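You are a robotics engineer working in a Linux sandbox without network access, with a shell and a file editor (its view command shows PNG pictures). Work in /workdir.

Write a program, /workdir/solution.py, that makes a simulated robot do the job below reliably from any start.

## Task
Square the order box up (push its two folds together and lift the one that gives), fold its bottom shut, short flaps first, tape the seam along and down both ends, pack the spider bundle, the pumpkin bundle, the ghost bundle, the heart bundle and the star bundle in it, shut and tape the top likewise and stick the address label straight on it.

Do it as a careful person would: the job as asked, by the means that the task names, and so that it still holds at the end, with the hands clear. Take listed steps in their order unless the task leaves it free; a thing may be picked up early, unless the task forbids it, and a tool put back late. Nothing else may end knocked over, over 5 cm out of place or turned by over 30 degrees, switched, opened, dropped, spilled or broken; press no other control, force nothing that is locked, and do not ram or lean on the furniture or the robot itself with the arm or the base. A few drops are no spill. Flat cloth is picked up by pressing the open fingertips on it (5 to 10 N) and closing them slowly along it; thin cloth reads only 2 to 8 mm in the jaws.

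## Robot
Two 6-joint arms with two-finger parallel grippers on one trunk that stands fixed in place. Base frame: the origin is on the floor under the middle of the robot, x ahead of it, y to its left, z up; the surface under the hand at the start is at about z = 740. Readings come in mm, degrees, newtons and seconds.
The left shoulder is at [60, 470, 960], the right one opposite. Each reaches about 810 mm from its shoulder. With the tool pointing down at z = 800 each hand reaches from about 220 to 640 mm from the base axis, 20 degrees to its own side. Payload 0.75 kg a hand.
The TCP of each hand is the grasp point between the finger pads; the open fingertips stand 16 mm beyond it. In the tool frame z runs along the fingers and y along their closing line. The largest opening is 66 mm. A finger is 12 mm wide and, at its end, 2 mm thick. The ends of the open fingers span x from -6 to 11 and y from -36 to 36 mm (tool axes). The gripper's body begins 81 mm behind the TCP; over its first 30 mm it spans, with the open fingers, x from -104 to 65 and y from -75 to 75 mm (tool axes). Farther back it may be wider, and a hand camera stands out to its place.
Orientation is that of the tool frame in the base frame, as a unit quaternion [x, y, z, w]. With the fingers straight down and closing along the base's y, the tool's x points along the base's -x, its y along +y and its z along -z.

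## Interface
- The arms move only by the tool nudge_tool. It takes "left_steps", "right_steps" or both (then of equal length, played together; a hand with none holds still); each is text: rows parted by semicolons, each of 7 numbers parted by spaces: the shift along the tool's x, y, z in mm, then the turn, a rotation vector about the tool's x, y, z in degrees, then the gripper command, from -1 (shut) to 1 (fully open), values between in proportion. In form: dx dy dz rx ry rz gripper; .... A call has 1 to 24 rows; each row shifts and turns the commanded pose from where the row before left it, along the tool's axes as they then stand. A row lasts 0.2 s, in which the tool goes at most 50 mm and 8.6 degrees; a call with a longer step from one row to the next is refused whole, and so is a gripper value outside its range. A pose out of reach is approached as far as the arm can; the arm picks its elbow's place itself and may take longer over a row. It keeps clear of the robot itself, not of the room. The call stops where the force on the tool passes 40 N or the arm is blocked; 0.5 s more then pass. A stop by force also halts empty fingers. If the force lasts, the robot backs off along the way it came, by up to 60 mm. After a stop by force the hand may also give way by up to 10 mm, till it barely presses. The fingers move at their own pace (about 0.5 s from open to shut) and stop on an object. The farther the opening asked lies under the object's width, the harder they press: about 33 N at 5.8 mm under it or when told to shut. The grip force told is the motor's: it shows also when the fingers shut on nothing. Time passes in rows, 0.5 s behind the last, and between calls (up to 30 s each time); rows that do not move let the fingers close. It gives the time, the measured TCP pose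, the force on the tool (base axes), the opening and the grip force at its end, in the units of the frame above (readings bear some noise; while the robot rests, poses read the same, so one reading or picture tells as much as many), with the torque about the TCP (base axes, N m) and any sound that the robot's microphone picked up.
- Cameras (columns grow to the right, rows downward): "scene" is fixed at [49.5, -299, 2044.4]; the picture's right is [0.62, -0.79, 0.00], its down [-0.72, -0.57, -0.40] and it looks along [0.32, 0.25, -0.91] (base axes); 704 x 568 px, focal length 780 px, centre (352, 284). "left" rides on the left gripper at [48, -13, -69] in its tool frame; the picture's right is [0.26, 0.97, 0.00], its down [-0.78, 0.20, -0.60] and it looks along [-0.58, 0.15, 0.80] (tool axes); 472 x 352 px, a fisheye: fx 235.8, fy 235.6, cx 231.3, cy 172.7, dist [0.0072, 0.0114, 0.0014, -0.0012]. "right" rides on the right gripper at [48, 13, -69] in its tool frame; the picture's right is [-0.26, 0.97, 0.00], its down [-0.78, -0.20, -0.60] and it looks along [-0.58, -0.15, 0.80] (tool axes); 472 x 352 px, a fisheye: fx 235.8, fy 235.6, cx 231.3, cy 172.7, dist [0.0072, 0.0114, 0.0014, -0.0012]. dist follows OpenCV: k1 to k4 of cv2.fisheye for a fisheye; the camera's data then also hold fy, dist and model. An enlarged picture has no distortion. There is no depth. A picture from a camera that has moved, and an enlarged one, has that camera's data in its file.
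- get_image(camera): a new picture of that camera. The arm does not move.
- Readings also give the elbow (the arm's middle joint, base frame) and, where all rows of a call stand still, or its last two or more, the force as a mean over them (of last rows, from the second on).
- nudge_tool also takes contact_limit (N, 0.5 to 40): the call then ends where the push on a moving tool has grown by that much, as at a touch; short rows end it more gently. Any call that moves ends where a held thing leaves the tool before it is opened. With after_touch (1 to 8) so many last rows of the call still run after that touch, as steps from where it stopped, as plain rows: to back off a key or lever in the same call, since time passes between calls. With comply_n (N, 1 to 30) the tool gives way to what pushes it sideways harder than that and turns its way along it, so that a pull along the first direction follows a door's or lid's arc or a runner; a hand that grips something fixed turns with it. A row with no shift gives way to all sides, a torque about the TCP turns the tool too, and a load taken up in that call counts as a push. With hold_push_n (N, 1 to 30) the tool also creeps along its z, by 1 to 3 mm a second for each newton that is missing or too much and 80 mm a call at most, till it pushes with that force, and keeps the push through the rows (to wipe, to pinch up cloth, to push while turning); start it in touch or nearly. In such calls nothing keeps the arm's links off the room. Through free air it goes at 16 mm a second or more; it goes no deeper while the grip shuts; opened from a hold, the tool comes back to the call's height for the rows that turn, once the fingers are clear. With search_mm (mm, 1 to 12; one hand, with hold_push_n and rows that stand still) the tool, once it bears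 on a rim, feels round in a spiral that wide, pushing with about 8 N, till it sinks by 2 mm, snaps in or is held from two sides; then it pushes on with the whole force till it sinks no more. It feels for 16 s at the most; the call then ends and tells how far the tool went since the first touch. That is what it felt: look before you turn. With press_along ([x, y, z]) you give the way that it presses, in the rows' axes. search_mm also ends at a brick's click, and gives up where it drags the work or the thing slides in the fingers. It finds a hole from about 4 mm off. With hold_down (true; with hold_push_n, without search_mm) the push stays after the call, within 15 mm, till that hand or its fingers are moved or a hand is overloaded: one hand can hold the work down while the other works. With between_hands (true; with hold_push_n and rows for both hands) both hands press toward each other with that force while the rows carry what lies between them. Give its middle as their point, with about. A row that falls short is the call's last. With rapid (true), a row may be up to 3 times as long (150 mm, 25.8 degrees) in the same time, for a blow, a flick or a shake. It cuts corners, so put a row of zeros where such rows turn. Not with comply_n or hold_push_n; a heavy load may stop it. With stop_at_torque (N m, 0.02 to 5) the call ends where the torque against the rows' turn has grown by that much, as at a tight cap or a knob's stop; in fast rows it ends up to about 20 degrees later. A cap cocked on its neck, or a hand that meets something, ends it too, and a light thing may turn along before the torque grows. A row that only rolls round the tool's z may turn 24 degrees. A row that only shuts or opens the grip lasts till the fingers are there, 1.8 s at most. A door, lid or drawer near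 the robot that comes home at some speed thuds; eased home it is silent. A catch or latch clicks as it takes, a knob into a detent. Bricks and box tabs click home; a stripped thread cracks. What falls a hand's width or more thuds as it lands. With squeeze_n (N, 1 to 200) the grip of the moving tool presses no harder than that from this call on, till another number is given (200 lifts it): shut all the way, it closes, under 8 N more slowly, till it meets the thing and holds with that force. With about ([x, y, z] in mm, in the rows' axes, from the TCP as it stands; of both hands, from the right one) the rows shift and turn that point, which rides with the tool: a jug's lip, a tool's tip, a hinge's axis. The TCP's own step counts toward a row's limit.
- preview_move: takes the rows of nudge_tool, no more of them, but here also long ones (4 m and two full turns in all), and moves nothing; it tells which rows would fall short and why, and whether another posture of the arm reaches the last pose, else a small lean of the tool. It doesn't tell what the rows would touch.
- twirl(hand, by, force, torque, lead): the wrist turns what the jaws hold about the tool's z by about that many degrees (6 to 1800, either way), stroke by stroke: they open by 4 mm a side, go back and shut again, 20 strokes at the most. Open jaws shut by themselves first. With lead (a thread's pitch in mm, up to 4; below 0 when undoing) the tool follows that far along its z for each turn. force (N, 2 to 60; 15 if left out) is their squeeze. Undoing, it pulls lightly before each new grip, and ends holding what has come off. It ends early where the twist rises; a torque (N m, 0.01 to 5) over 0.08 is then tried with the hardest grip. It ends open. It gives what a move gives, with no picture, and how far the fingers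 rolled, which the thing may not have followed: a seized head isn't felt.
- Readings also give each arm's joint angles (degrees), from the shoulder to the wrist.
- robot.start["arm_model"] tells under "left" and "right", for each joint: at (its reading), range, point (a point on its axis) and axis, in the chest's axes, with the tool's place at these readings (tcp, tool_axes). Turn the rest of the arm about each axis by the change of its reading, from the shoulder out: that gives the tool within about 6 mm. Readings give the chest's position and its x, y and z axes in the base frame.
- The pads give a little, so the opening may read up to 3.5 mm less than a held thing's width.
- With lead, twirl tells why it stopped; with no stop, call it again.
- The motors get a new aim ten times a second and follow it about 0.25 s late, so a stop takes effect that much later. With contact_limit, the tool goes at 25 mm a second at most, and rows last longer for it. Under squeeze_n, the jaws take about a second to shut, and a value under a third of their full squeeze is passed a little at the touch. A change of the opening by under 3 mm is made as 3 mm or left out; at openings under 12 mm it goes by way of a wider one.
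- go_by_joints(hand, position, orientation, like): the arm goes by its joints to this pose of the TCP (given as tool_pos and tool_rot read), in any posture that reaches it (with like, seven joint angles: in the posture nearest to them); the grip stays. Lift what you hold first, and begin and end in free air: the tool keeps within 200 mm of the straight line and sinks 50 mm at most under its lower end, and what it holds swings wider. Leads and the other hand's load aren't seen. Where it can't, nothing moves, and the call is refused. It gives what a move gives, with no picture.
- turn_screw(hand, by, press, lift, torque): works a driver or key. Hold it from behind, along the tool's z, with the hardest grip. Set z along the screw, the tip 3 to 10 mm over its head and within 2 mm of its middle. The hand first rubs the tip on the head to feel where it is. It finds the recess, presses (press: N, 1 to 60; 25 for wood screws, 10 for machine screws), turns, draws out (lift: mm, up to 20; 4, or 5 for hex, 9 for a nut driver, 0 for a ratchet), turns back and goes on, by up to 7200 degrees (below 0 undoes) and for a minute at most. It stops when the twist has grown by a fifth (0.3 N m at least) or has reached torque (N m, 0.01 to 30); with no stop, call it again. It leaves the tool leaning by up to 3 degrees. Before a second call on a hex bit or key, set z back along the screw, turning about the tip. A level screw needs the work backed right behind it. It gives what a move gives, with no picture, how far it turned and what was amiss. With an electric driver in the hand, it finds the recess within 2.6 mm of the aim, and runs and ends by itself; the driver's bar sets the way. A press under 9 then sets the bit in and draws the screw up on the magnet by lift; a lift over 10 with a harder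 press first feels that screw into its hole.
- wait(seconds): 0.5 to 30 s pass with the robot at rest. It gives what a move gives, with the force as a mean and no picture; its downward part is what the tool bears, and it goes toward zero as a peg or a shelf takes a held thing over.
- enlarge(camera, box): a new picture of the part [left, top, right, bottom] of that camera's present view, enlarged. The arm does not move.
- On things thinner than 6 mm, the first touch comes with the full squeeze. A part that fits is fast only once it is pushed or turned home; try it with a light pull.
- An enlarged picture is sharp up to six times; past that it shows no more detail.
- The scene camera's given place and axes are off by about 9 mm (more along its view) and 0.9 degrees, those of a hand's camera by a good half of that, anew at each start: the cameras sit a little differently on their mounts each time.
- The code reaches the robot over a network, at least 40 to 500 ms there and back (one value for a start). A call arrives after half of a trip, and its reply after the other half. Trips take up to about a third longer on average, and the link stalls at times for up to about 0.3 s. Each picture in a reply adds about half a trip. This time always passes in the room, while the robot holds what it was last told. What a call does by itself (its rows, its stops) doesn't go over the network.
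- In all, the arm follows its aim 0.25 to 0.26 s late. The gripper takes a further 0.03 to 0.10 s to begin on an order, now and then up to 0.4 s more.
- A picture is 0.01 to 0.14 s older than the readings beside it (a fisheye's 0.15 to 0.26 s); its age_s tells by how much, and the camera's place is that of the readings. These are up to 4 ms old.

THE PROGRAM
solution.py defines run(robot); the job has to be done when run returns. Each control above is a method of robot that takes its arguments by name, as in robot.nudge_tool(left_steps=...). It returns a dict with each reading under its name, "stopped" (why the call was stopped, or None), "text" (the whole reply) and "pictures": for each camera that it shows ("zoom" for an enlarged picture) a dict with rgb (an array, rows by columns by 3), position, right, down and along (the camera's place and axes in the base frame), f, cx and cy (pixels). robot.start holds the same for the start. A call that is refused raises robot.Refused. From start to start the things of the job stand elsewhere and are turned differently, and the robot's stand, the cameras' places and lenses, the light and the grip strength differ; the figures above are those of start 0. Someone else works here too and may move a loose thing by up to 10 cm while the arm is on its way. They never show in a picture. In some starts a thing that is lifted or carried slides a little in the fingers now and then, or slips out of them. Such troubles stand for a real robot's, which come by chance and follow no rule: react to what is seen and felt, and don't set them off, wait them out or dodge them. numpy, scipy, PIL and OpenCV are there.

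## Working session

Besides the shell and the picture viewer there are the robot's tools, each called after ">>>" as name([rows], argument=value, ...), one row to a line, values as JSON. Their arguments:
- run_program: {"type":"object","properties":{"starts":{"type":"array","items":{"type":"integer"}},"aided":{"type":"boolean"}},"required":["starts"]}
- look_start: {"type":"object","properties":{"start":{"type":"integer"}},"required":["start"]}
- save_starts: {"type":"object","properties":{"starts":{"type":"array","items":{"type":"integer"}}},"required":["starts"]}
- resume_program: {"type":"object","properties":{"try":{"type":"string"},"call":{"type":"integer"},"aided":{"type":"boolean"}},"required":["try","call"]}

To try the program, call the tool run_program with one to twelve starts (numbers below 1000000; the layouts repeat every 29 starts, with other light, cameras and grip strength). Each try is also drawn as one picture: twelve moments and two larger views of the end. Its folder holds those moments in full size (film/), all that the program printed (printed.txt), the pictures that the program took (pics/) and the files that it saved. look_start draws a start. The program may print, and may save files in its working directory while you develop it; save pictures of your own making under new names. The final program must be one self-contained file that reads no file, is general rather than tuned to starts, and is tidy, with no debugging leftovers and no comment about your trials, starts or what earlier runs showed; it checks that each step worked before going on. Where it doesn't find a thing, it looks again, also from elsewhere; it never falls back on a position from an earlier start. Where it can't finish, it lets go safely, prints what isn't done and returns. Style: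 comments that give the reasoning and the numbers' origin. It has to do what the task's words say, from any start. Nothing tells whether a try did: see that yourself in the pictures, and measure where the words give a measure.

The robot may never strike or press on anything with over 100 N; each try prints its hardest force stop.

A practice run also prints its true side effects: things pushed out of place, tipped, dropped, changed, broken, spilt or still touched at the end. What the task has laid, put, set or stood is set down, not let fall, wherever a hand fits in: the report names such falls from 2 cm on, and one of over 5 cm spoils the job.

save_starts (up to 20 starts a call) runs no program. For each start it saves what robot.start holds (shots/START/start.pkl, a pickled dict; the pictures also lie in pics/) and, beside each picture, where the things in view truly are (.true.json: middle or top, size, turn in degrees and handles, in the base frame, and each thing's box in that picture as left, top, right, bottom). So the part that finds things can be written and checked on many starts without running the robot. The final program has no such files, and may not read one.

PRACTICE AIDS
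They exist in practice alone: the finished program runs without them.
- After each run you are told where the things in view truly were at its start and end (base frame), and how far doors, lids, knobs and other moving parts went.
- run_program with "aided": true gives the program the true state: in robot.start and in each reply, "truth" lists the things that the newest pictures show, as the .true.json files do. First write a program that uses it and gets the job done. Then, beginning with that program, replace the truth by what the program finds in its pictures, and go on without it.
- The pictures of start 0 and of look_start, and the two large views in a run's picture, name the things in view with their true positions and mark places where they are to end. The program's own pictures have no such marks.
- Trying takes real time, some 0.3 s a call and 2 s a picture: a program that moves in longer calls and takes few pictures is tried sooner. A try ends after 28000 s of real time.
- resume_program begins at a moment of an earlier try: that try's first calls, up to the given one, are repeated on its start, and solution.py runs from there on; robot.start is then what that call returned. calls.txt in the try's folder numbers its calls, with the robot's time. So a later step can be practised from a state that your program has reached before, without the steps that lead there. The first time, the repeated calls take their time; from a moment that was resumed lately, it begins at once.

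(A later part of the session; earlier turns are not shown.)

>>> run_program(starts=[29,31,33,34,36,37,38,40,43,48,53,54], aided=true)

```text
start 29: the program ran to its end; ended at 362 s after 191 calls; force stops 1, the hardest at 44 N; side effects: none; picture: runs/073_start29/film.png
truly, at the start (base frame, mm): order box middle [457.0, -23.0, 742.0], turned -78.0 degrees; spider bundle middle [563.0, 216.0, 769.0], turned -96.0 degrees; order box inside top [418.0, -32.0, 818.0], turned -78.0 degrees; pumpkin bundle middle [477.0, 272.0, 769.0], turned -96.0 degrees; ghost bundle middle [466.0, 179.0, 769.0], turned -96.0 degrees; heart bundle middle [382.0, 283.0, 769.0], turned -96.0 degrees; star bundle middle [372.0, 189.0, 769.0], turned -96.0 degrees; address label middle [652.0, -268.0, 815.0], turned -90.0 degrees; order box left bottom flap middle [371.0, -6.0, 748.0], turned to 0.0 degrees (shut 90.0, open 0.0); order box front bottom flap middle [375.0, -41.0, 742.0], turned to 0.0 degrees (shut 90.0, open 0.0); order box left wall middle [449.0, 11.0, 748.0], turned to 2.0 degrees (shut 90.0, open 0.0); order box back bottom flap middle [407.0, -188.0, 751.0], turned to 0.0 degrees (shut 90.0, open 0.0); order picking board middle [468.0, 226.0, 747.0], turned -96.0 degrees; order box back wall middle [489.0, -170.0, 751.0], turned to 178.0 degrees (shut 90.0, open 0.0); order box left top flap middle [527.0, 28.0, 748.0], turned to 0.0 degrees (shut 90.0, open 0.0); order box front top flap middle [538.0, -5.0, 742.0], turned to 0.0 degrees (shut 90.0, open 0.0)
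truly, at the end (base frame, mm): order box middle [335.0, -179.0, 861.0], turned -26.0 degrees; spider bundle middle [563.0, 216.0, 769.0], turned -96.0 degrees; order box inside top [369.0, -110.0, 901.0], turned -26.0 degrees; pumpkin bundle middle [477.0, 272.0, 769.0], turned -96.0 degrees; ghost bundle middle [468.0, 183.0, 769.0], turned -101.0 degrees; heart bundle middle [382.0, 283.0, 769.0], turned -96.0 degrees; star bundle middle [372.0, 189.0, 769.0], turned -96.0 degrees; address label middle [652.0, -268.0, 815.0], turned -90.0 degrees; order box left bottom flap middle [305.0, -80.0, 904.0], turned to 88.8 degrees (shut 90.0, open 0.0); order box back bottom flap middle [395.0, -69.0, 932.0], turned to 48.7 degrees (shut 90.0, open 0.0); order box left wall middle [271.0, -62.0, 861.0], turned to 87.4 degrees (shut 90.0, open 0.0); order box back wall middle [408.0, -43.0, 861.0], turned to 92.6 degrees (shut 90.0, open 0.0); order box front bottom flap middle [348.0, -151.0, 930.0], turned to 52.5 degrees (shut 90.0, open 0.0); order box left top flap middle [271.0, -62.0, 782.0], turned to -0.0 degrees (shut 90.0, open 0.0); red tape gun middle [421.0, -388.0, 769.0], turned 1.0 degrees; order box right bottom flap middle [439.0, -142.0, 904.0], turned to 88.7 degrees (shut 90.0, open 0.0)
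truly, parts that move: order box left bottom flap turns from 90 (shut) to 0 (open) degrees: 0 at the start, -39.3 to 138.9 on the way, 88.8 at the end; order box front bottom flap turns from 90 (shut) to 0 (open) degrees: 0 at the start, 0 to 90.4 on the way, 52.5 at the end; order box left wall turns from 90 (shut) to 0 (open) degrees: 2 at the start, 2 to 99.1 on the way, 87.4 at the end; order box back bottom flap turns from 90 (shut) to 0 (open) degrees: 0 at the start, -2.6 to 84.9 on the way, 48.7 at the end; order box back wall turns from 90 (shut) to 0 (open) degrees: 178 at the start, 45 to 178 on the way, 92.6 at the end; order box left top flap turns from 90 (shut) to 0 (open) degrees: 0 at the start, 0 to 0 on the way, -0 at the end; order box front top flap turns from 90 (shut) to 0 (open) degrees: 0 at the start, 0 to 0.6 on the way, 0.6 at the end; order box back top flap turns from 90 (shut) to 0 (open) degrees: 0 at the start, 0 to 3.1 on the way, 3.1 at the end
49 stopped in row 3 (right hand): the force on the tool passed its limit at 44 N (the readings are from after the stop); the commanded pose is now the measured one; trying again
191 FAILED gun OutOfReach('the right hand cannot get to [ 360. -413.  871.]') [('run', 2166), ('take_gun', 1741), ('go', 755), ('row_to', 709)]
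8@186

start 31: the program ran to its end; ended at 353 s after 198 calls; force stops 0; side effects: order carton front bottom is still touched; picture: runs/073_start31/film.png
truly, at the start (base frame, mm): order box middle [449.0, -92.0, 742.0], turned -102.0 degrees; spider bundle middle [346.0, 327.0, 769.0], turned 8.0 degrees; order box inside top [410.0, -84.0, 818.0], turned -102.0 degrees; pumpkin bundle middle [311.0, 230.0, 769.0], turned 8.0 degrees; ghost bundle middle [404.0, 242.0, 769.0], turned 8.0 degrees; heart bundle middle [323.0, 136.0, 769.0], turned 8.0 degrees; star bundle middle [417.0, 148.0, 769.0], turned 8.0 degrees; address label middle [649.0, -312.0, 815.0], turned -86.0 degrees; order box left bottom flap middle [377.0, -42.0, 748.0], turned to 0.0 degrees (shut 90.0, open 0.0); order box front bottom flap middle [367.0, -75.0, 742.0], turned to 0.0 degrees (shut 90.0, open 0.0); order box left wall middle [456.0, -58.0, 748.0], turned to 2.0 degrees (shut 90.0, open 0.0); order box back bottom flap middle [336.0, -222.0, 751.0], turned to 0.0 degrees (shut 90.0, open 0.0); order box back wall middle [418.0, -239.0, 751.0], turned to 178.0 degrees (shut 90.0, open 0.0); order box left top flap middle [534.0, -74.0, 748.0], turned to 0.0 degrees (shut 90.0, open 0.0); order box front top flap middle [531.0, -109.0, 742.0], turned to 0.0 degrees (shut 90.0, open 0.0); order picking board middle [358.0, 233.0, 747.0], turned 8.0 degrees
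truly, at the end (base frame, mm): order box middle [295.0, -160.0, 892.0], turned -48.0 degrees; spider bundle middle [346.0, 327.0, 769.0], turned 8.0 degrees; order box inside top [357.0, -104.0, 914.0], turned -48.0 degrees; pumpkin bundle middle [311.0, 230.0, 769.0], turned 8.0 degrees; ghost bundle middle [404.0, 242.0, 769.0], turned 8.0 degrees; heart bundle middle [323.0, 136.0, 769.0], turned 8.0 degrees; star bundle middle [417.0, 148.0, 769.0], turned 8.0 degrees; address label middle [649.0, -312.0, 815.0], turned -86.0 degrees; order box front bottom flap middle [325.0, -133.0, 961.0], turned to 38.3 degrees (shut 90.0, open 0.0); order box left bottom flap middle [309.0, -48.0, 919.0], turned to 86.3 degrees (shut 90.0, open 0.0); order box right bottom flap middle [407.0, -158.0, 919.0], turned to 86.0 degrees (shut 90.0, open 0.0); order box back bottom flap middle [400.0, -65.0, 936.0], turned to 41.9 degrees (shut 90.0, open 0.0); order box left wall middle [276.0, -27.0, 875.0], turned to 90.0 degrees (shut 90.0, open 0.0); order box right wall middle [426.0, -192.0, 875.0], turned to 90.0 degrees (shut 90.0, open 0.0); order box back wall middle [406.0, -59.0, 859.0], turned to 90.0 degrees (shut 90.0, open 0.0); order box left top flap middle [263.0, -39.0, 797.0], turned to 0.3 degrees (shut 90.0, open 0.0)
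truly, parts that move: order box left bottom flap turns from 90 (shut) to 0 (open) degrees: 0 at the start, -39.7 to 139.9 on the way, 86.3 at the end; order box front bottom flap turns from 90 (shut) to 0 (open) degrees: 0 at the start, 0 to 81.5 on the way, 38.3 at the end; order box left wall turns from 90 (shut) to 0 (open) degrees: 2 at the start, 2 to 96.9 on the way, 90 at the end; order box back bottom flap turns from 90 (shut) to 0 (open) degrees: 0 at the start, -3.6 to 73.6 on the way, 41.9 at the end; order box back wall turns from 90 (shut) to 0 (open) degrees: 178 at the start, 45 to 178 on the way, 90 at the end; order box left top flap turns from 90 (shut) to 0 (open) degrees: 0 at the start, 0 to 0.4 on the way, 0.3 at the end; order box front top flap turns from 90 (shut) to 0 (open) degrees: 0 at the start, 0 to 0.4 on the way, 0.4 at the end; order box back top flap turns from 90 (shut) to 0 (open) degrees: 0 at the start, 0 to 2.6 on the way, 2.6 at the end
63 the fold did not give; trying again
74 the box has been moved; trying again
198 FAILED long Trouble('the box does not look as it should') [('run', 2166), ('fold_long_flaps', 1730), ('see', 1336)]
6@168

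start 33: the program ran to its end; ended at 596 s after 309 calls; force stops 0; side effects: none; picture: runs/073_start33/film.png
truly, at the start (base frame, mm): order box middle [472.0, -90.0, 742.0], turned -110.0 degrees; spider bundle middle [540.0, 195.0, 769.0], turned -90.0 degrees; order box inside top [435.0, -77.0, 818.0], turned -110.0 degrees; pumpkin bundle middle [448.0, 242.0, 769.0], turned -90.0 degrees; ghost bundle middle [448.0, 148.0, 769.0], turned -90.0 degrees; heart bundle middle [353.0, 242.0, 769.0], turned -90.0 degrees; star bundle middle [353.0, 148.0, 769.0], turned -90.0 degrees; address label middle [647.0, -310.0, 815.0], turned -60.0 degrees; order picking board middle [445.0, 195.0, 747.0], turned -90.0 degrees; order box back bottom flap middle [342.0, -203.0, 751.0], turned to 0.0 degrees (shut 90.0, open 0.0); order box front bottom flap middle [393.0, -62.0, 742.0], turned to 0.0 degrees (shut 90.0, open 0.0); order box back wall middle [421.0, -232.0, 751.0], turned to 178.0 degrees (shut 90.0, open 0.0); order box left bottom flap middle [408.0, -30.0, 748.0], turned to 0.0 degrees (shut 90.0, open 0.0); order box left wall middle [484.0, -57.0, 748.0], turned to 2.0 degrees (shut 90.0, open 0.0); dust cap middle [535.0, 360.0, 760.0], turned -90.0 degrees; order box back top flap middle [500.0, -260.0, 751.0], turned to 0.0 degrees (shut 90.0, open 0.0)
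truly, at the end (base frame, mm): order box middle [456.0, -208.0, 787.0], turned -122.0 degrees; spider bundle middle [540.0, 195.0, 769.0], turned -90.0 degrees; order box inside top [391.0, -167.0, 748.0], turned -122.0 degrees; pumpkin bundle middle [448.0, 242.0, 769.0], turned -90.0 degrees; ghost bundle middle [448.0, 148.0, 769.0], turned -90.0 degrees; heart bundle middle [353.0, 242.0, 769.0], turned -90.0 degrees; star bundle middle [353.0, 148.0, 769.0], turned -90.0 degrees; address label middle [647.0, -310.0, 815.0], turned -60.0 degrees; order box left top flap middle [448.0, -75.0, 867.0], turned to 0.0 degrees (shut 90.0, open 0.0); order box right top flap middle [330.0, -265.0, 867.0], turned to -0.0 degrees (shut 90.0, open 0.0); order box back top flap middle [322.0, -133.0, 871.0], turned to 0.9 degrees (shut 90.0, open 0.0); order box front top flap middle [456.0, -208.0, 871.0], turned to -0.2 degrees (shut 90.0, open 0.0); order box left wall middle [448.0, -75.0, 787.0], turned to 87.4 degrees (shut 90.0, open 0.0); order box right wall middle [330.0, -265.0, 787.0], turned to 87.4 degrees (shut 90.0, open 0.0); order box back wall middle [322.0, -132.0, 787.0], turned to 92.6 degrees (shut 90.0, open 0.0); order box left bottom flap middle [429.0, -108.0, 746.0], turned to 89.8 degrees (shut 90.0, open 0.0)
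truly, parts that move: order box back bottom flap turns from 90 (shut) to 0 (open) degrees: 0 at the start, -3.6 to 90.3 on the way, 90.1 at the end; order box front bottom flap turns from 90 (shut) to 0 (open) degrees: 0 at the start, -1.4 to 90.3 on the way, 90.1 at the end; order box back wall turns from 90 (shut) to 0 (open) degrees: 178 at the start, 45 to 178 on the way, 92.6 at the end; order box left bottom flap turns from 90 (shut) to 0 (open) degrees: 0 at the start, -39.1 to 140.4 on the way, 89.8 at the end; order box left wall turns from 90 (shut) to 0 (open) degrees: 2 at the start, 2 to 96.4 on the way, 87.4 at the end; order box back top flap turns from 90 (shut) to 0 (open) degrees: 0 at the start, 0 to 3.2 on the way, 0.9 at the end; order box front top flap turns from 90 (shut) to 0 (open) degrees: 0 at the start, -0.2 to 0.6 on the way, -0.2 at the end; order box left top flap turns from 90 (shut) to 0 (open) degrees: 0 at the start, 0 to 0 on the way, 0 at the end
309 FAILED ready OutOfReach('the left hand cannot get to [464. -31. 942.]') [('ready_to_pack', 2029), ('carry_open_box', 1933), ('to', 1299), ('travel', 855)]
18@309

start 34: the program ran to its end; ended at 678 s after 337 calls; force stops 0; side effects: none; picture: runs/073_start34/film.png
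truly, at the start (base frame, mm): order box middle [394.0, -56.0, 742.0], turned -117.0 degrees; spider bundle middle [489.0, 201.0, 769.0], turned -92.0 degrees; order box inside top [359.0, -38.0, 818.0], turned -117.0 degrees; pumpkin bundle middle [399.0, 251.0, 769.0], turned -92.0 degrees; ghost bundle middle [395.0, 157.0, 769.0], turned -92.0 degrees; heart bundle middle [304.0, 254.0, 769.0], turned -92.0 degrees; star bundle middle [301.0, 160.0, 769.0], turned -92.0 degrees; address label middle [570.0, -317.0, 815.0], turned -56.0 degrees; order box left wall middle [410.0, -25.0, 748.0], turned to 2.0 degrees (shut 90.0, open 0.0); order box front bottom flap middle [319.0, -18.0, 742.0], turned to 0.0 degrees (shut 90.0, open 0.0); order box left bottom flap middle [339.0, 12.0, 748.0], turned to 0.0 degrees (shut 90.0, open 0.0); order box back wall middle [326.0, -190.0, 751.0], turned to 178.0 degrees (shut 90.0, open 0.0); order box back bottom flap middle [251.0, -151.0, 751.0], turned to 0.0 degrees (shut 90.0, open 0.0); order box front top flap middle [469.0, -94.0, 742.0], turned to 0.0 degrees (shut 90.0, open 0.0); order box left top flap middle [481.0, -61.0, 748.0], turned to 0.0 degrees (shut 90.0, open 0.0); order box back top flap middle [401.0, -228.0, 751.0], turned to 0.0 degrees (shut 90.0, open 0.0)
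truly, at the end (base frame, mm): order box middle [449.0, -205.0, 787.0], turned -120.0 degrees; spider bundle middle [489.0, 201.0, 769.0], turned -92.0 degrees; pumpkin bundle middle [399.0, 251.0, 769.0], turned -92.0 degrees; ghost bundle middle [395.0, 157.0, 769.0], turned -92.0 degrees; heart bundle middle [304.0, 254.0, 769.0], turned -92.0 degrees; star bundle middle [301.0, 160.0, 769.0], turned -92.0 degrees; address label middle [570.0, -317.0, 815.0], turned -56.0 degrees; order box left top flap middle [437.0, -73.0, 867.0], turned to -0.0 degrees (shut 90.0, open 0.0); order box right top flap middle [325.0, -266.0, 867.0], turned to 0.0 degrees (shut 90.0, open 0.0); order box back top flap middle [313.0, -134.0, 871.0], turned to -0.4 degrees (shut 90.0, open 0.0); order box front top flap middle [449.0, -205.0, 871.0], turned to 0.5 degrees (shut 90.0, open 0.0); order box left wall middle [437.0, -73.0, 787.0], turned to 87.4 degrees (shut 90.0, open 0.0); order box right wall middle [325.0, -266.0, 787.0], turned to 87.4 degrees (shut 90.0, open 0.0); order box back wall middle [313.0, -134.0, 787.0], turned to 92.6 degrees (shut 90.0, open 0.0); order box left bottom flap middle [419.0, -106.0, 746.0], turned to 89.8 degrees (shut 90.0, open 0.0); order box right bottom flap middle [343.0, -232.0, 746.0], turned to 89.8 degrees (shut 90.0, open 0.0)
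truly, parts that move: order box left wall turns from 90 (shut) to 0 (open) degrees: 2 at the start, 2 to 135 on the way, 87.4 at the end; order box front bottom flap turns from 90 (shut) to 0 (open) degrees: 0 at the start, -1 to 90.3 on the way, 90.1 at the end; order box left bottom flap turns from 90 (shut) to 0 (open) degrees: 0 at the start, -38.7 to 140.7 on the way, 89.8 at the end; order box back wall turns from 90 (shut) to 0 (open) degrees: 178 at the start, 45 to 178 on the way, 92.6 at the end; order box back bottom flap turns from 90 (shut) to 0 (open) degrees: 0 at the start, -3.1 to 90.3 on the way, 90.1 at the end; order box front top flap turns from 90 (shut) to 0 (open) degrees: 0 at the start, 0 to 0.5 on the way, 0.5 at the end; order box left top flap turns from 90 (shut) to 0 (open) degrees: 0 at the start, 0 to 0 on the way, -0 at the end; order box back top flap turns from 90 (shut) to 0 (open) degrees: 0 at the start, -1.7 to 1.5 on the way, -0.4 at the end
337 FAILED ready OutOfReach('the left hand cannot get to [460. -27. 942.]') [('ready_to_pack', 2029), ('carry_open_box', 1933), ('to', 1299), ('travel', 855)]
18@337

start 36: the program ran to its end; ended at 199 s after 103 calls; force stops 0; side effects: none; picture: runs/073_start36/film.png
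truly, at the start (base frame, mm): spider bundle middle [604.0, 50.0, 769.0], turned -98.0 degrees; order box inside top [433.0, -171.0, 818.0], turned -111.0 degrees; pumpkin bundle middle [519.0, 109.0, 769.0], turned -98.0 degrees; ghost bundle middle [506.0, 16.0, 769.0], turned -98.0 degrees; heart bundle middle [425.0, 122.0, 769.0], turned -98.0 degrees; star bundle middle [412.0, 29.0, 769.0], turned -98.0 degrees; address label middle [623.0, -391.0, 815.0], turned -89.0 degrees; order box front bottom flap middle [392.0, -154.0, 742.0], turned to 0.0 degrees (shut 90.0, open 0.0); order box left bottom flap middle [409.0, -123.0, 748.0], turned to 0.0 degrees (shut 90.0, open 0.0); order box left wall middle [483.0, -152.0, 748.0], turned to 2.0 degrees (shut 90.0, open 0.0); order box back bottom flap middle [337.0, -294.0, 751.0], turned to 0.0 degrees (shut 90.0, open 0.0); order box back wall middle [415.0, -325.0, 751.0], turned to 178.0 degrees (shut 90.0, open 0.0); order box left top flap middle [557.0, -182.0, 748.0], turned to 0.0 degrees (shut 90.0, open 0.0); order box front top flap middle [548.0, -216.0, 742.0], turned to 0.0 degrees (shut 90.0, open 0.0); order box back top flap middle [493.0, -355.0, 751.0], turned to 0.0 degrees (shut 90.0, open 0.0); order picking board middle [510.0, 63.0, 747.0], turned -98.0 degrees
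truly, at the end (base frame, mm): order box middle [283.0, -215.0, 861.0], turned -53.0 degrees; spider bundle middle [604.0, 50.0, 769.0], turned -98.0 degrees; order box inside top [344.0, -169.0, 901.0], turned -53.0 degrees; pumpkin bundle middle [519.0, 109.0, 769.0], turned -98.0 degrees; ghost bundle middle [506.0, 16.0, 769.0], turned -98.0 degrees; heart bundle middle [425.0, 122.0, 769.0], turned -98.0 degrees; star bundle middle [412.0, 31.0, 769.0], turned -100.0 degrees; address label middle [623.0, -391.0, 815.0], turned -89.0 degrees; order box left bottom flap middle [280.0, -82.0, 941.0], turned to 0.3 degrees (shut 90.0, open 0.0); order box right bottom flap middle [413.0, -262.0, 941.0], turned to 0.0 degrees (shut 90.0, open 0.0); order box back bottom flap middle [410.0, -129.0, 945.0], turned to -0.0 degrees (shut 90.0, open 0.0); order box front bottom flap middle [283.0, -215.0, 945.0], turned to 1.2 degrees (shut 90.0, open 0.0); order box left wall middle [280.0, -82.0, 861.0], turned to 87.5 degrees (shut 90.0, open 0.0); order box right wall middle [413.0, -262.0, 861.0], turned to 87.5 degrees (shut 90.0, open 0.0); order box back wall middle [410.0, -129.0, 861.0], turned to 92.5 degrees (shut 90.0, open 0.0); order box left top flap middle [280.0, -82.0, 782.0], turned to 0.0 degrees (shut 90.0, open 0.0)
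truly, parts that move: order box front bottom flap turns from 90 (shut) to 0 (open) degrees: 0 at the start, 0 to 1.2 on the way, 1.2 at the end; order box left bottom flap turns from 90 (shut) to 0 (open) degrees: 0 at the start, 0 to 0.4 on the way, 0.3 at the end; order box left wall turns from 90 (shut) to 0 (open) degrees: 2 at the start, 2 to 98.9 on the way, 87.5 at the end; order box back bottom flap turns from 90 (shut) to 0 (open) degrees: 0 at the start, -2.3 to 12.4 on the way, -0 at the end; order box back wall turns from 90 (shut) to 0 (open) degrees: 178 at the start, 45 to 178 on the way, 92.5 at the end; order box left top flap turns from 90 (shut) to 0 (open) degrees: 0 at the start, 0 to 0 on the way, 0 at the end; order box front top flap turns from 90 (shut) to 0 (open) degrees: 0 at the start, 0 to 0.2 on the way, 0.2 at the end; order box back top flap turns from 90 (shut) to 0 (open) degrees: 0 at the start, 0 to 8.2 on the way, 0 at the end
103 FAILED lock OutOfReach('the left hand cannot get to [269. -73. 991.]') [('run', 2166), ('lock_square', 1671), ('go', 755), ('row_to', 709)]
4@97

start 37: the program ran to its end; ended at 166 s after 85 calls; force stops 0; side effects: none; picture: runs/073_start37/film.png
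truly, at the start (base frame, mm): spider bundle middle [534.0, 93.0, 769.0], turned -91.0 degrees; order box inside top [415.0, -198.0, 818.0], turned -120.0 degrees; pumpkin bundle middle [442.0, 141.0, 769.0], turned -91.0 degrees; ghost bundle middle [441.0, 47.0, 769.0], turned -91.0 degrees; heart bundle middle [347.0, 141.0, 769.0], turned -91.0 degrees; star bundle middle [346.0, 47.0, 769.0], turned -91.0 degrees; address label middle [639.0, -380.0, 815.0], turned -88.0 degrees; order box left bottom flap middle [398.0, -147.0, 748.0], turned to 0.0 degrees (shut 90.0, open 0.0); order box front bottom flap middle [377.0, -175.0, 742.0], turned to 0.0 degrees (shut 90.0, open 0.0); order box left wall middle [467.0, -187.0, 748.0], turned to 2.0 degrees (shut 90.0, open 0.0); order box back bottom flap middle [301.0, -304.0, 751.0], turned to 0.0 degrees (shut 90.0, open 0.0); order box back wall middle [373.0, -347.0, 751.0], turned to 178.0 degrees (shut 90.0, open 0.0); order picking board middle [439.0, 94.0, 747.0], turned -91.0 degrees; order box left top flap middle [536.0, -228.0, 748.0], turned to 0.0 degrees (shut 90.0, open 0.0); order box front top flap middle [521.0, -260.0, 742.0], turned to 0.0 degrees (shut 90.0, open 0.0); order box back top flap middle [445.0, -389.0, 751.0], turned to 0.0 degrees (shut 90.0, open 0.0)
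truly, at the end (base frame, mm): order box middle [406.0, -304.0, 742.0], turned -95.0 degrees; spider bundle middle [534.0, 93.0, 769.0], turned -91.0 degrees; order box inside top [367.0, -301.0, 818.0], turned -95.0 degrees; pumpkin bundle middle [442.0, 141.0, 769.0], turned -91.0 degrees; ghost bundle middle [441.0, 47.0, 769.0], turned -91.0 degrees; heart bundle middle [347.0, 142.0, 769.0], turned -91.0 degrees; star bundle middle [346.0, 48.0, 769.0], turned -91.0 degrees; address label middle [639.0, -380.0, 815.0], turned -88.0 degrees; order box back bottom flap middle [317.0, -368.0, 878.0], turned to 0.0 degrees (shut 90.0, open 0.0); order box left bottom flap middle [333.0, -222.0, 810.0], turned to 1.2 degrees (shut 90.0, open 0.0); order box back wall middle [401.0, -374.0, 878.0], turned to 118.2 degrees (shut 90.0, open 0.0); order box front bottom flap middle [323.0, -297.0, 742.0], turned to 1.1 degrees (shut 90.0, open 0.0); order box left wall middle [412.0, -228.0, 811.0], turned to 61.8 degrees (shut 90.0, open 0.0); order box right bottom flap middle [315.0, -444.0, 809.0], turned to 0.1 degrees (shut 90.0, open 0.0); order box right wall middle [394.0, -450.0, 809.0], turned to 61.8 degrees (shut 90.0, open 0.0); order box back top flap middle [484.0, -381.0, 878.0], turned to 0.1 degrees (shut 90.0, open 0.0)
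truly, parts that move: order box left bottom flap turns from 90 (shut) to 0 (open) degrees: 0 at the start, 0 to 1.3 on the way, 1.2 at the end; order box front bottom flap turns from 90 (shut) to 0 (open) degrees: 0 at the start, 0 to 1.2 on the way, 1.1 at the end; order box left wall turns from 90 (shut) to 0 (open) degrees: 2 at the start, 2 to 78.8 on the way, 61.8 at the end; order box back bottom flap turns from 90 (shut) to 0 (open) degrees: 0 at the start, 0 to 0 on the way, 0 at the end; order box back wall turns from 90 (shut) to 0 (open) degrees: 178 at the start, 45 to 178 on the way, 118.2 at the end; order box left top flap turns from 90 (shut) to 0 (open) degrees: 0 at the start, 0 to 0 on the way, 0 at the end; order box front top flap turns from 90 (shut) to 0 (open) degrees: 0 at the start, 0 to 1.2 on the way, 1.2 at the end; order box back top flap turns from 90 (shut) to 0 (open) degrees: 0 at the start, 0 to 0.1 on the way, 0.1 at the end
85 FAILED stand Trouble('the box does not look as it should') [('run', 2166), ('stand_up', 1647), ('see', 1336)]
3@81

start 38: the program ran to its end; ended at 225 s after 126 calls; force stops 0; side effects: none; picture: runs/073_start38/film.png
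truly, at the start (base frame, mm): spider bundle middle [348.0, 57.0, 769.0], turned -179.0 degrees; order box inside top [535.0, -129.0, 818.0], turned -159.0 degrees; pumpkin bundle middle [394.0, 150.0, 769.0], turned -179.0 degrees; ghost bundle middle [300.0, 148.0, 769.0], turned -179.0 degrees; heart bundle middle [393.0, 245.0, 769.0], turned -179.0 degrees; star bundle middle [299.0, 243.0, 769.0], turned -179.0 degrees; address label middle [632.0, -390.0, 815.0], turned -90.0 degrees; order picking board middle [347.0, 152.0, 747.0], turned -179.0 degrees; order box back bottom flap middle [379.0, -141.0, 751.0], turned to 0.0 degrees (shut 90.0, open 0.0); order box right bottom flap middle [348.0, -157.0, 744.0], turned to -0.0 degrees (shut 90.0, open 0.0); order box back wall middle [409.0, -219.0, 751.0], turned to 178.0 degrees (shut 90.0, open 0.0); dust cap middle [535.0, 260.0, 760.0], turned -90.0 degrees; spacer ring middle [535.0, 330.0, 764.0], turned -90.0 degrees; order box back top flap middle [439.0, -298.0, 751.0], turned to 0.0 degrees (shut 90.0, open 0.0); order box front bottom flap middle [520.0, -88.0, 742.0], turned to 0.0 degrees (shut 90.0, open 0.0); focus lens middle [600.0, 260.0, 763.0], turned -90.0 degrees
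truly, at the end (base frame, mm): order box middle [303.0, -158.0, 861.0], turned -34.0 degrees; spider bundle middle [288.0, 69.0, 769.0], turned 169.0 degrees; order box inside top [344.0, -97.0, 907.0], turned -34.0 degrees; pumpkin bundle middle [353.0, 146.0, 769.0], turned 166.0 degrees; ghost bundle middle [264.0, 165.0, 769.0], turned 167.0 degrees; heart bundle middle [376.0, 237.0, 769.0], turned 166.0 degrees; star bundle middle [286.0, 258.0, 769.0], turned 166.0 degrees; address label middle [632.0, -390.0, 815.0], turned -90.0 degrees; order box left bottom flap middle [240.0, -31.0, 946.0], turned to -17.4 degrees (shut 90.0, open 0.0); order box right bottom flap middle [426.0, -157.0, 946.0], turned to 16.2 degrees (shut 90.0, open 0.0); order box back bottom flap middle [384.0, -37.0, 958.0], turned to 0.9 degrees (shut 90.0, open 0.0); order box front bottom flap middle [299.0, -164.0, 944.0], turned to -0.4 degrees (shut 90.0, open 0.0); order box right wall middle [439.0, -157.0, 868.0], turned to 89.9 degrees (shut 90.0, open 0.0); order box left wall middle [253.0, -32.0, 868.0], turned to 89.9 degrees (shut 90.0, open 0.0); order box back wall middle [389.0, -31.0, 875.0], turned to 90.1 degrees (shut 90.0, open 0.0); order box right top flap middle [443.0, -151.0, 788.0], turned to 0.0 degrees (shut 90.0, open 0.0)
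truly, parts that move: order box back bottom flap turns from 90 (shut) to 0 (open) degrees: 0 at the start, -4.4 to 4 on the way, 0.9 at the end; order box right bottom flap turns from 90 (shut) to 0 (open) degrees: -0 at the start, -0 to 39.2 on the way, 16.2 at the end; order box back wall turns from 90 (shut) to 0 (open) degrees: 178 at the start, 45 to 178 on the way, 90.1 at the end; order box back top flap turns from 90 (shut) to 0 (open) degrees: 0 at the start, 0 to 0.2 on the way, 0.2 at the end; order box front bottom flap turns from 90 (shut) to 0 (open) degrees: 0 at the start, -0.4 to 0.2 on the way, -0.4 at the end; order box left bottom flap turns from 90 (shut) to 0 (open) degrees: 0 at the start, -41 to 0.5 on the way, -17.4 at the end; order box left wall turns from 90 (shut) to 0 (open) degrees: 2 at the start, 2 to 95.7 on the way, 89.9 at the end; order box front top flap turns from 90 (shut) to 0 (open) degrees: 0 at the start, 0 to 0.1 on the way, 0.1 at the end
126 FAILED lock Trouble('the box does not look as it should') [('run', 2166), ('lock_square', 1680), ('see', 1336)]
4@109

start 40: the program ran to its end; ended at 176 s after 80 calls; force stops 0; side effects: order carton back is still touched; picture: runs/073_start40/film.png
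truly, at the start (base frame, mm): order box middle [417.0, 3.0, 742.0], turned -90.0 degrees; spider bundle middle [490.0, 295.0, 769.0], turned -90.0 degrees; order box inside top [377.0, 3.0, 818.0], turned -90.0 degrees; pumpkin bundle middle [398.0, 342.0, 769.0], turned -90.0 degrees; ghost bundle middle [398.0, 248.0, 769.0], turned -90.0 degrees; heart bundle middle [303.0, 342.0, 769.0], turned -90.0 degrees; star bundle middle [303.0, 248.0, 769.0], turned -90.0 degrees; address label middle [571.0, -184.0, 815.0], turned -96.0 degrees; order picking board middle [395.0, 295.0, 747.0], turned -90.0 degrees; order box left bottom flap middle [337.0, 39.0, 748.0], turned to 0.0 degrees (shut 90.0, open 0.0); order box front bottom flap middle [333.0, 4.0, 742.0], turned to 0.0 degrees (shut 90.0, open 0.0); order box left wall middle [417.0, 38.0, 748.0], turned to 2.0 degrees (shut 90.0, open 0.0); order box back bottom flap middle [332.0, -146.0, 751.0], turned to 0.0 degrees (shut 90.0, open 0.0); dust cap middle [485.0, 460.0, 760.0], turned -90.0 degrees; order box back wall middle [416.0, -147.0, 751.0], turned to 178.0 degrees (shut 90.0, open 0.0); order box left top flap middle [497.0, 38.0, 748.0], turned to 0.0 degrees (shut 90.0, open 0.0)
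truly, at the end (base frame, mm): order box middle [324.0, -532.0, 794.0], turned -115.0 degrees; spider bundle middle [490.0, 295.0, 769.0], turned -90.0 degrees; pumpkin bundle middle [398.0, 342.0, 769.0], turned -90.0 degrees; ghost bundle middle [398.0, 248.0, 769.0], turned -90.0 degrees; heart bundle middle [303.0, 342.0, 769.0], turned -90.0 degrees; star bundle middle [303.0, 248.0, 769.0], turned -90.0 degrees; address label middle [571.0, -184.0, 815.0], turned -96.0 degrees; order box right wall middle [275.0, -627.0, 921.0], turned to 56.9 degrees (shut 90.0, open 0.0); order box right top flap middle [348.0, -660.0, 924.0], turned to -0.0 degrees (shut 90.0, open 0.0); order box right bottom flap middle [202.0, -595.0, 917.0], turned to 0.0 degrees (shut 90.0, open 0.0); order box back wall middle [312.0, -542.0, 947.0], turned to 123.1 degrees (shut 90.0, open 0.0); order box back top flap middle [388.0, -576.0, 951.0], turned to 0.0 degrees (shut 90.0, open 0.0); order box back bottom flap middle [235.0, -508.0, 943.0], turned to 0.1 degrees (shut 90.0, open 0.0); order box front top flap middle [401.0, -566.0, 799.0], turned to 1.3 degrees (shut 90.0, open 0.0); order box front bottom flap middle [247.0, -498.0, 791.0], turned to 1.3 degrees (shut 90.0, open 0.0); folded orange t-shirt middle [430.0, -636.0, 771.0], turned -89.0 degrees
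truly, parts that move: order box left bottom flap turns from 90 (shut) to 0 (open) degrees: 0 at the start, 0 to 0 on the way, 0 at the end; order box front bottom flap turns from 90 (shut) to 0 (open) degrees: 0 at the start, 0 to 1.3 on the way, 1.3 at the end; order box left wall turns from 90 (shut) to 0 (open) degrees: 2 at the start, 2 to 95.1 on the way, 95.1 at the end; order box back bottom flap turns from 90 (shut) to 0 (open) degrees: 0 at the start, 0 to 0.1 on the way, 0.1 at the end; order box back wall turns from 90 (shut) to 0 (open) degrees: 178 at the start, 45 to 178 on the way, 123.1 at the end; order box left top flap turns from 90 (shut) to 0 (open) degrees: 0 at the start, 0 to 0 on the way, 0 at the end; order box front top flap turns from 90 (shut) to 0 (open) degrees: 0 at the start, 0 to 1.3 on the way, 1.3 at the end; order box back top flap turns from 90 (shut) to 0 (open) degrees: 0 at the start, 0 to 0 on the way, 0 at the end
80 FAILED square Trouble('the box is not to be found') [('run', 2166), ('square_up', 1625), ('find_box', 1350)]
2@30

start 43: the program ran to its end; ended at 526 s after 286 calls; force stops 0; side effects: tape gun is still touched; picture: runs/073_start43/film.png
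truly, at the start (base frame, mm): spider bundle middle [592.0, 190.0, 769.0], turned -89.0 degrees; order box inside top [443.0, -61.0, 818.0], turned -95.0 degrees; pumpkin bundle middle [499.0, 235.0, 769.0], turned -89.0 degrees; ghost bundle middle [501.0, 141.0, 769.0], turned -89.0 degrees; heart bundle middle [404.0, 233.0, 769.0], turned -89.0 degrees; star bundle middle [406.0, 139.0, 769.0], turned -89.0 degrees; address label middle [665.0, -283.0, 815.0], turned -90.0 degrees; order box back bottom flap middle [387.0, -207.0, 751.0], turned to 0.0 degrees (shut 90.0, open 0.0); order box front bottom flap middle [399.0, -57.0, 742.0], turned to 0.0 degrees (shut 90.0, open 0.0); order box left bottom flap middle [406.0, -23.0, 748.0], turned to 0.0 degrees (shut 90.0, open 0.0); order picking board middle [497.0, 188.0, 747.0], turned -89.0 degrees; order box back wall middle [470.0, -214.0, 751.0], turned to 178.0 degrees (shut 90.0, open 0.0); order box left wall middle [486.0, -29.0, 748.0], turned to 2.0 degrees (shut 90.0, open 0.0); dust cap middle [585.0, 360.0, 760.0], turned -90.0 degrees; order box left top flap middle [566.0, -36.0, 748.0], turned to 0.0 degrees (shut 90.0, open 0.0); order box back top flap middle [554.0, -221.0, 751.0], turned to 0.0 degrees (shut 90.0, open 0.0)
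truly, at the end (base frame, mm): order box middle [351.0, -167.0, 861.0], turned -33.0 degrees; spider bundle middle [592.0, 190.0, 769.0], turned -89.0 degrees; order box inside top [393.0, -102.0, 901.0], turned -33.0 degrees; ghost bundle middle [501.0, 141.0, 769.0], turned -89.0 degrees; heart bundle middle [404.0, 233.0, 769.0], turned -89.0 degrees; star bundle middle [406.0, 139.0, 769.0], turned -89.0 degrees; address label middle [665.0, -283.0, 815.0], turned -90.0 degrees; order box back bottom flap middle [420.0, -73.0, 907.0], turned to 90.3 degrees (shut 90.0, open 0.0); red tape gun middle [265.0, -12.0, 1121.0], turned -27.0 degrees; order box left bottom flap middle [334.0, -65.0, 903.0], turned to 90.0 degrees (shut 90.0, open 0.0); order box back wall middle [441.0, -42.0, 861.0], turned to 92.4 degrees (shut 90.0, open 0.0); order box front bottom flap middle [372.0, -135.0, 907.0], turned to 90.1 degrees (shut 90.0, open 0.0); order box right bottom flap middle [458.0, -143.0, 903.0], turned to 90.0 degrees (shut 90.0, open 0.0); order box left wall middle [303.0, -42.0, 861.0], turned to 87.6 degrees (shut 90.0, open 0.0); order box right wall middle [489.0, -166.0, 861.0], turned to 87.6 degrees (shut 90.0, open 0.0); order box left top flap middle [303.0, -42.0, 782.0], turned to 0.0 degrees (shut 90.0, open 0.0)
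truly, parts that move: order box back bottom flap turns from 90 (shut) to 0 (open) degrees: 0 at the start, -4.9 to 90.3 on the way, 90.3 at the end; order box front bottom flap turns from 90 (shut) to 0 (open) degrees: 0 at the start, -1.5 to 90.3 on the way, 90.1 at the end; order box left bottom flap turns from 90 (shut) to 0 (open) degrees: 0 at the start, -40.1 to 141.6 on the way, 90 at the end; order box back wall turns from 90 (shut) to 0 (open) degrees: 178 at the start, 45 to 178 on the way, 92.4 at the end; order box left wall turns from 90 (shut) to 0 (open) degrees: 2 at the start, 2 to 97.9 on the way, 87.6 at the end; order box left top flap turns from 90 (shut) to 0 (open) degrees: 0 at the start, 0 to 0 on the way, 0 at the end; order box back top flap turns from 90 (shut) to 0 (open) degrees: 0 at the start, 0 to 1.7 on the way, 0.8 at the end; order box front top flap turns from 90 (shut) to 0 (open) degrees: 0 at the start, -1.8 to 0.1 on the way, -0.6 at the end
286 FAILED back OutOfReach('the right hand cannot get to [ 516. -468. 1025.]') [('run', 2166), ('put_gun_back', 1867), ('to', 1299), ('travel', 855)]
15@286

start 48: the program ran to its end; ended at 300 s after 157 calls; force stops 0; side effects: order carton front bottom is still touched; picture: runs/073_start48/film.png
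truly, at the start (base frame, mm): spider bundle middle [544.0, 229.0, 769.0], turned -97.0 degrees; order box inside top [424.0, -8.0, 818.0], turned -91.0 degrees; pumpkin bundle middle [459.0, 287.0, 769.0], turned -97.0 degrees; ghost bundle middle [446.0, 194.0, 769.0], turned -97.0 degrees; heart bundle middle [364.0, 299.0, 769.0], turned -97.0 degrees; star bundle middle [352.0, 206.0, 769.0], turned -97.0 degrees; address label middle [654.0, -234.0, 815.0], turned -113.0 degrees; order box back bottom flap middle [377.0, -157.0, 751.0], turned to 0.0 degrees (shut 90.0, open 0.0); order box front bottom flap middle [379.0, -8.0, 742.0], turned to 0.0 degrees (shut 90.0, open 0.0); order box left bottom flap middle [384.0, 28.0, 748.0], turned to 0.0 degrees (shut 90.0, open 0.0); order box back wall middle [461.0, -159.0, 751.0], turned to 178.0 degrees (shut 90.0, open 0.0); order box left wall middle [464.0, 26.0, 748.0], turned to 2.0 degrees (shut 90.0, open 0.0); order picking board middle [450.0, 241.0, 747.0], turned -97.0 degrees; order box back top flap middle [544.0, -160.0, 751.0], turned to 0.0 degrees (shut 90.0, open 0.0); order box front top flap middle [547.0, -10.0, 742.0], turned to 0.0 degrees (shut 90.0, open 0.0); order box left top flap middle [544.0, 25.0, 748.0], turned to 0.0 degrees (shut 90.0, open 0.0)
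truly, at the end (base frame, mm): order box middle [291.0, -146.0, 888.0], turned -45.0 degrees; spider bundle middle [544.0, 229.0, 769.0], turned -97.0 degrees; order box inside top [349.0, -88.0, 914.0], turned -45.0 degrees; pumpkin bundle middle [459.0, 287.0, 769.0], turned -97.0 degrees; ghost bundle middle [446.0, 194.0, 769.0], turned -97.0 degrees; heart bundle middle [364.0, 299.0, 769.0], turned -97.0 degrees; star bundle middle [352.0, 206.0, 769.0], turned -97.0 degrees; address label middle [654.0, -234.0, 815.0], turned -113.0 degrees; order box front bottom flap middle [317.0, -122.0, 959.0], turned to 37.6 degrees (shut 90.0, open 0.0); order box left bottom flap middle [298.0, -36.0, 920.0], turned to 86.2 degrees (shut 90.0, open 0.0); order box right bottom flap middle [402.0, -139.0, 917.0], turned to 86.2 degrees (shut 90.0, open 0.0); order box back bottom flap middle [389.0, -48.0, 939.0], turned to 42.3 degrees (shut 90.0, open 0.0); order box left wall middle [265.0, -14.0, 877.0], turned to 90.0 degrees (shut 90.0, open 0.0); order box right wall middle [424.0, -171.0, 873.0], turned to 90.0 degrees (shut 90.0, open 0.0); order box back wall middle [397.0, -38.0, 862.0], turned to 90.0 degrees (shut 90.0, open 0.0); order box left top flap middle [254.0, -22.0, 798.0], turned to -0.2 degrees (shut 90.0, open 0.0)
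truly, parts that move: order box back bottom flap turns from 90 (shut) to 0 (open) degrees: 0 at the start, -3.7 to 73.7 on the way, 42.3 at the end; order box front bottom flap turns from 90 (shut) to 0 (open) degrees: 0 at the start, -1.1 to 78.2 on the way, 37.6 at the end; order box left bottom flap turns from 90 (shut) to 0 (open) degrees: 0 at the start, -34.6 to 140.6 on the way, 86.2 at the end; order box back wall turns from 90 (shut) to 0 (open) degrees: 178 at the start, 45 to 178 on the way, 90 at the end; order box left wall turns from 90 (shut) to 0 (open) degrees: 2 at the start, 2 to 95.5 on the way, 90 at the end; order box back top flap turns from 90 (shut) to 0 (open) degrees: 0 at the start, 0 to 1.9 on the way, 1.4 at the end; order box front top flap turns from 90 (shut) to 0 (open) degrees: 0 at the start, 0 to 0.8 on the way, 0.8 at the end; order box left top flap turns from 90 (shut) to 0 (open) degrees: 0 at the start, -0.2 to 0 on the way, -0.2 at the end
157 FAILED long Trouble('the box does not look as it should') [('run', 2166), ('fold_long_flaps', 1730), ('see', 1336)]
6@127

start 53: the program ran to its end; ended at 240 s after 122 calls; force stops 0; side effects: order carton right is still touched; order carton back is still touched; picture: runs/073_start53/film.png
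truly, at the start (base frame, mm): order box middle [389.0, -120.0, 742.0], turned -109.0 degrees; spider bundle middle [513.0, 160.0, 769.0], turned -87.0 degrees; order box inside top [352.0, -107.0, 818.0], turned -109.0 degrees; pumpkin bundle middle [419.0, 202.0, 769.0], turned -87.0 degrees; ghost bundle middle [424.0, 108.0, 769.0], turned -87.0 degrees; heart bundle middle [324.0, 197.0, 769.0], turned -87.0 degrees; star bundle middle [329.0, 103.0, 769.0], turned -87.0 degrees; address label middle [590.0, -340.0, 815.0], turned -78.0 degrees; order box front bottom flap middle [310.0, -93.0, 742.0], turned to 0.0 degrees (shut 90.0, open 0.0); order box left bottom flap middle [325.0, -61.0, 748.0], turned to 0.0 degrees (shut 90.0, open 0.0); order box back bottom flap middle [261.0, -235.0, 751.0], turned to 0.0 degrees (shut 90.0, open 0.0); order box left wall middle [401.0, -87.0, 748.0], turned to 2.0 degrees (shut 90.0, open 0.0); order box back wall middle [341.0, -262.0, 751.0], turned to 178.0 degrees (shut 90.0, open 0.0); order picking board middle [418.0, 155.0, 747.0], turned -87.0 degrees; order box left top flap middle [476.0, -113.0, 748.0], turned to 0.0 degrees (shut 90.0, open 0.0); order box front top flap middle [469.0, -147.0, 742.0], turned to 0.0 degrees (shut 90.0, open 0.0)
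truly, at the end (base frame, mm): order box middle [280.0, -685.0, 850.0], turned -102.0 degrees; spider bundle middle [513.0, 160.0, 769.0], turned -87.0 degrees; pumpkin bundle middle [419.0, 202.0, 769.0], turned -87.0 degrees; ghost bundle middle [424.0, 108.0, 769.0], turned -87.0 degrees; heart bundle middle [324.0, 197.0, 769.0], turned -87.0 degrees; star bundle middle [329.0, 103.0, 769.0], turned -87.0 degrees; address label middle [590.0, -340.0, 815.0], turned -78.0 degrees; order box right wall middle [262.0, -720.0, 957.0], turned to 108.9 degrees (shut 90.0, open 0.0); order box right top flap middle [341.0, -730.0, 966.0], turned to -0.0 degrees (shut 90.0, open 0.0); order box right bottom flap middle [183.0, -709.0, 947.0], turned to 0.1 degrees (shut 90.0, open 0.0); order box back wall middle [283.0, -567.0, 948.0], turned to 71.1 degrees (shut 90.0, open 0.0); order box back top flap middle [366.0, -578.0, 958.0], turned to 0.0 degrees (shut 90.0, open 0.0); order box back bottom flap middle [201.0, -556.0, 938.0], turned to 0.0 degrees (shut 90.0, open 0.0); order box front bottom flap middle [197.0, -674.0, 840.0], turned to 1.6 degrees (shut 90.0, open 0.0); order box front top flap middle [362.0, -696.0, 860.0], turned to 0.7 degrees (shut 90.0, open 0.0); order box left wall middle [301.0, -533.0, 841.0], turned to 108.9 degrees (shut 90.0, open 0.0)
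truly, parts that move: order box front bottom flap turns from 90 (shut) to 0 (open) degrees: 0 at the start, 0 to 1.7 on the way, 1.6 at the end; order box left bottom flap turns from 90 (shut) to 0 (open) degrees: 0 at the start, 0 to 0.4 on the way, 0.2 at the end; order box back bottom flap turns from 90 (shut) to 0 (open) degrees: 0 at the start, 0 to 0 on the way, 0 at the end; order box left wall turns from 90 (shut) to 0 (open) degrees: 2 at the start, 2 to 109 on the way, 108.9 at the end; order box back wall turns from 90 (shut) to 0 (open) degrees: 178 at the start, 45 to 178 on the way, 71.1 at the end; order box left top flap turns from 90 (shut) to 0 (open) degrees: 0 at the start, 0 to 0 on the way, 0 at the end; order box front top flap turns from 90 (shut) to 0 (open) degrees: 0 at the start, 0 to 0.8 on the way, 0.7 at the end; order box back top flap turns from 90 (shut) to 0 (open) degrees: 0 at the start, 0 to 0 on the way, 0 at the end
68 the fold did not give; trying again
122 FAILED square Trouble('the box is not to be found') [('run', 2166), ('square_up', 1625), ('find_box', 1350)]
2@33

start 54: the program ran to its end; ended at 222 s after 120 calls; force stops 0; side effects: none; picture: runs/073_start54/film.png
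truly, at the start (base frame, mm): spider bundle middle [481.0, 296.0, 769.0], turned -90.0 degrees; order box inside top [353.0, 62.0, 818.0], turned -114.0 degrees; pumpkin bundle middle [389.0, 343.0, 769.0], turned -90.0 degrees; ghost bundle middle [389.0, 249.0, 769.0], turned -90.0 degrees; heart bundle middle [294.0, 342.0, 769.0], turned -90.0 degrees; star bundle middle [294.0, 248.0, 769.0], turned -90.0 degrees; address label middle [569.0, -200.0, 815.0], turned -100.0 degrees; order box back bottom flap middle [252.0, -58.0, 751.0], turned to 0.0 degrees (shut 90.0, open 0.0); order box front bottom flap middle [312.0, 80.0, 742.0], turned to 0.0 degrees (shut 90.0, open 0.0); order box back wall middle [328.0, -91.0, 751.0], turned to 178.0 degrees (shut 90.0, open 0.0); order box left bottom flap middle [330.0, 110.0, 748.0], turned to 0.0 degrees (shut 90.0, open 0.0); order box left wall middle [403.0, 78.0, 748.0], turned to 2.0 degrees (shut 90.0, open 0.0); order box back top flap middle [405.0, -125.0, 751.0], turned to 0.0 degrees (shut 90.0, open 0.0); order box front top flap middle [466.0, 12.0, 742.0], turned to 0.0 degrees (shut 90.0, open 0.0); order box left top flap middle [476.0, 46.0, 748.0], turned to 0.0 degrees (shut 90.0, open 0.0); order picking board middle [386.0, 296.0, 747.0], turned -90.0 degrees
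truly, at the end (base frame, mm): order box middle [415.0, 93.0, 749.0], turned -105.0 degrees; spider bundle middle [481.0, 296.0, 769.0], turned -90.0 degrees; order box inside top [375.0, 98.0, 825.0], turned -105.0 degrees; pumpkin bundle middle [389.0, 343.0, 769.0], turned -90.0 degrees; ghost bundle middle [389.0, 249.0, 769.0], turned -90.0 degrees; heart bundle middle [294.0, 342.0, 769.0], turned -90.0 degrees; star bundle middle [294.0, 248.0, 769.0], turned -90.0 degrees; address label middle [569.0, -200.0, 815.0], turned -100.0 degrees; order box back wall middle [379.0, -44.0, 802.0], turned to 157.2 degrees (shut 90.0, open 0.0); order box back top flap middle [460.0, -65.0, 802.0], turned to 0.1 degrees (shut 90.0, open 0.0); order box back bottom flap middle [298.0, -23.0, 802.0], turned to 0.1 degrees (shut 90.0, open 0.0); order box right bottom flap middle [292.0, -62.0, 766.0], turned to 0.0 degrees (shut 90.0, open 0.0); order box left wall middle [425.0, 131.0, 784.0], turned to 22.8 degrees (shut 90.0, open 0.0); order box front top flap middle [496.0, 72.0, 750.0], turned to 1.1 degrees (shut 90.0, open 0.0); order box front bottom flap middle [334.0, 114.0, 749.0], turned to 0.9 degrees (shut 90.0, open 0.0); order box left top flap middle [502.0, 111.0, 784.0], turned to 0.0 degrees (shut 90.0, open 0.0)
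truly, parts that move: order box back bottom flap turns from 90 (shut) to 0 (open) degrees: 0 at the start, 0 to 0.1 on the way, 0.1 at the end; order box front bottom flap turns from 90 (shut) to 0 (open) degrees: 0 at the start, 0 to 1 on the way, 0.9 at the end; order box back wall turns from 90 (shut) to 0 (open) degrees: 178 at the start, 100 to 178 on the way, 157.2 at the end; order box left bottom flap turns from 90 (shut) to 0 (open) degrees: 0 at the start, 0 to 0.1 on the way, 0.1 at the end; order box left wall turns from 90 (shut) to 0 (open) degrees: 2 at the start, 2 to 80 on the way, 22.8 at the end; order box back top flap turns from 90 (shut) to 0 (open) degrees: 0 at the start, 0 to 0.1 on the way, 0.1 at the end; order box front top flap turns from 90 (shut) to 0 (open) degrees: 0 at the start, 0 to 1.2 on the way, 1.1 at the end; order box left top flap turns from 90 (shut) to 0 (open) degrees: 0 at the start, 0 to 0 on the way, 0 at the end
64 the fold did not give; trying again
120 FAILED square OutOfReach('the right hand cannot get to [424. 110. 847.]') [('square_up', 1622), ('raise_walls', 1611), ('go', 755), ('row_to', 709)]
2@30
```

```bash
cd /workdir; grep -H " wall [0-9]" runs/073*/log.txt | sed 's/runs.//; s/.log.txt//' | tr '\n' ';'
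```

```text
073_start29:0 wall 20:06:50;073_start29:191 wall 20:19:20 cpu 21;073_start31:0 wall 20:06:59;073_start31:198 wall 20:19:29 cpu 16;073_start33:0 wall 20:05:51;073_start33:309 wall 20:26:53 cpu 31;073_start34:0 wall 20:06:24;073_start34:337 wall 20:28:53 cpu 28;073_start36:0 wall 20:06:27;073_start36:103 wall 20:11:43 cpu 9;073_start37:0 wall 20:06:18;073_start37:85 wall 20:10:42 cpu 9;073_start38:0 wall 20:05:50;073_start38:126 wall 20:13:06 cpu 15;073_start40:0 wall 20:06:58;073_start40:80 wall 20:11:47 cpu 12;073_start43:0 wall 20:05:52;073_start43:286 wall 20:24:30 cpu 24;073_start48:0 wall 20:06:27;073_start48:157 wall 20:16:25 cpu 13;073_start53:0 wall 20:05:54;073_start53:122 wall 20:12:30 cpu 13;073_start54:0 wall 20:06:55;073_start54:120 wall 20:13:17 cpu 11;
```

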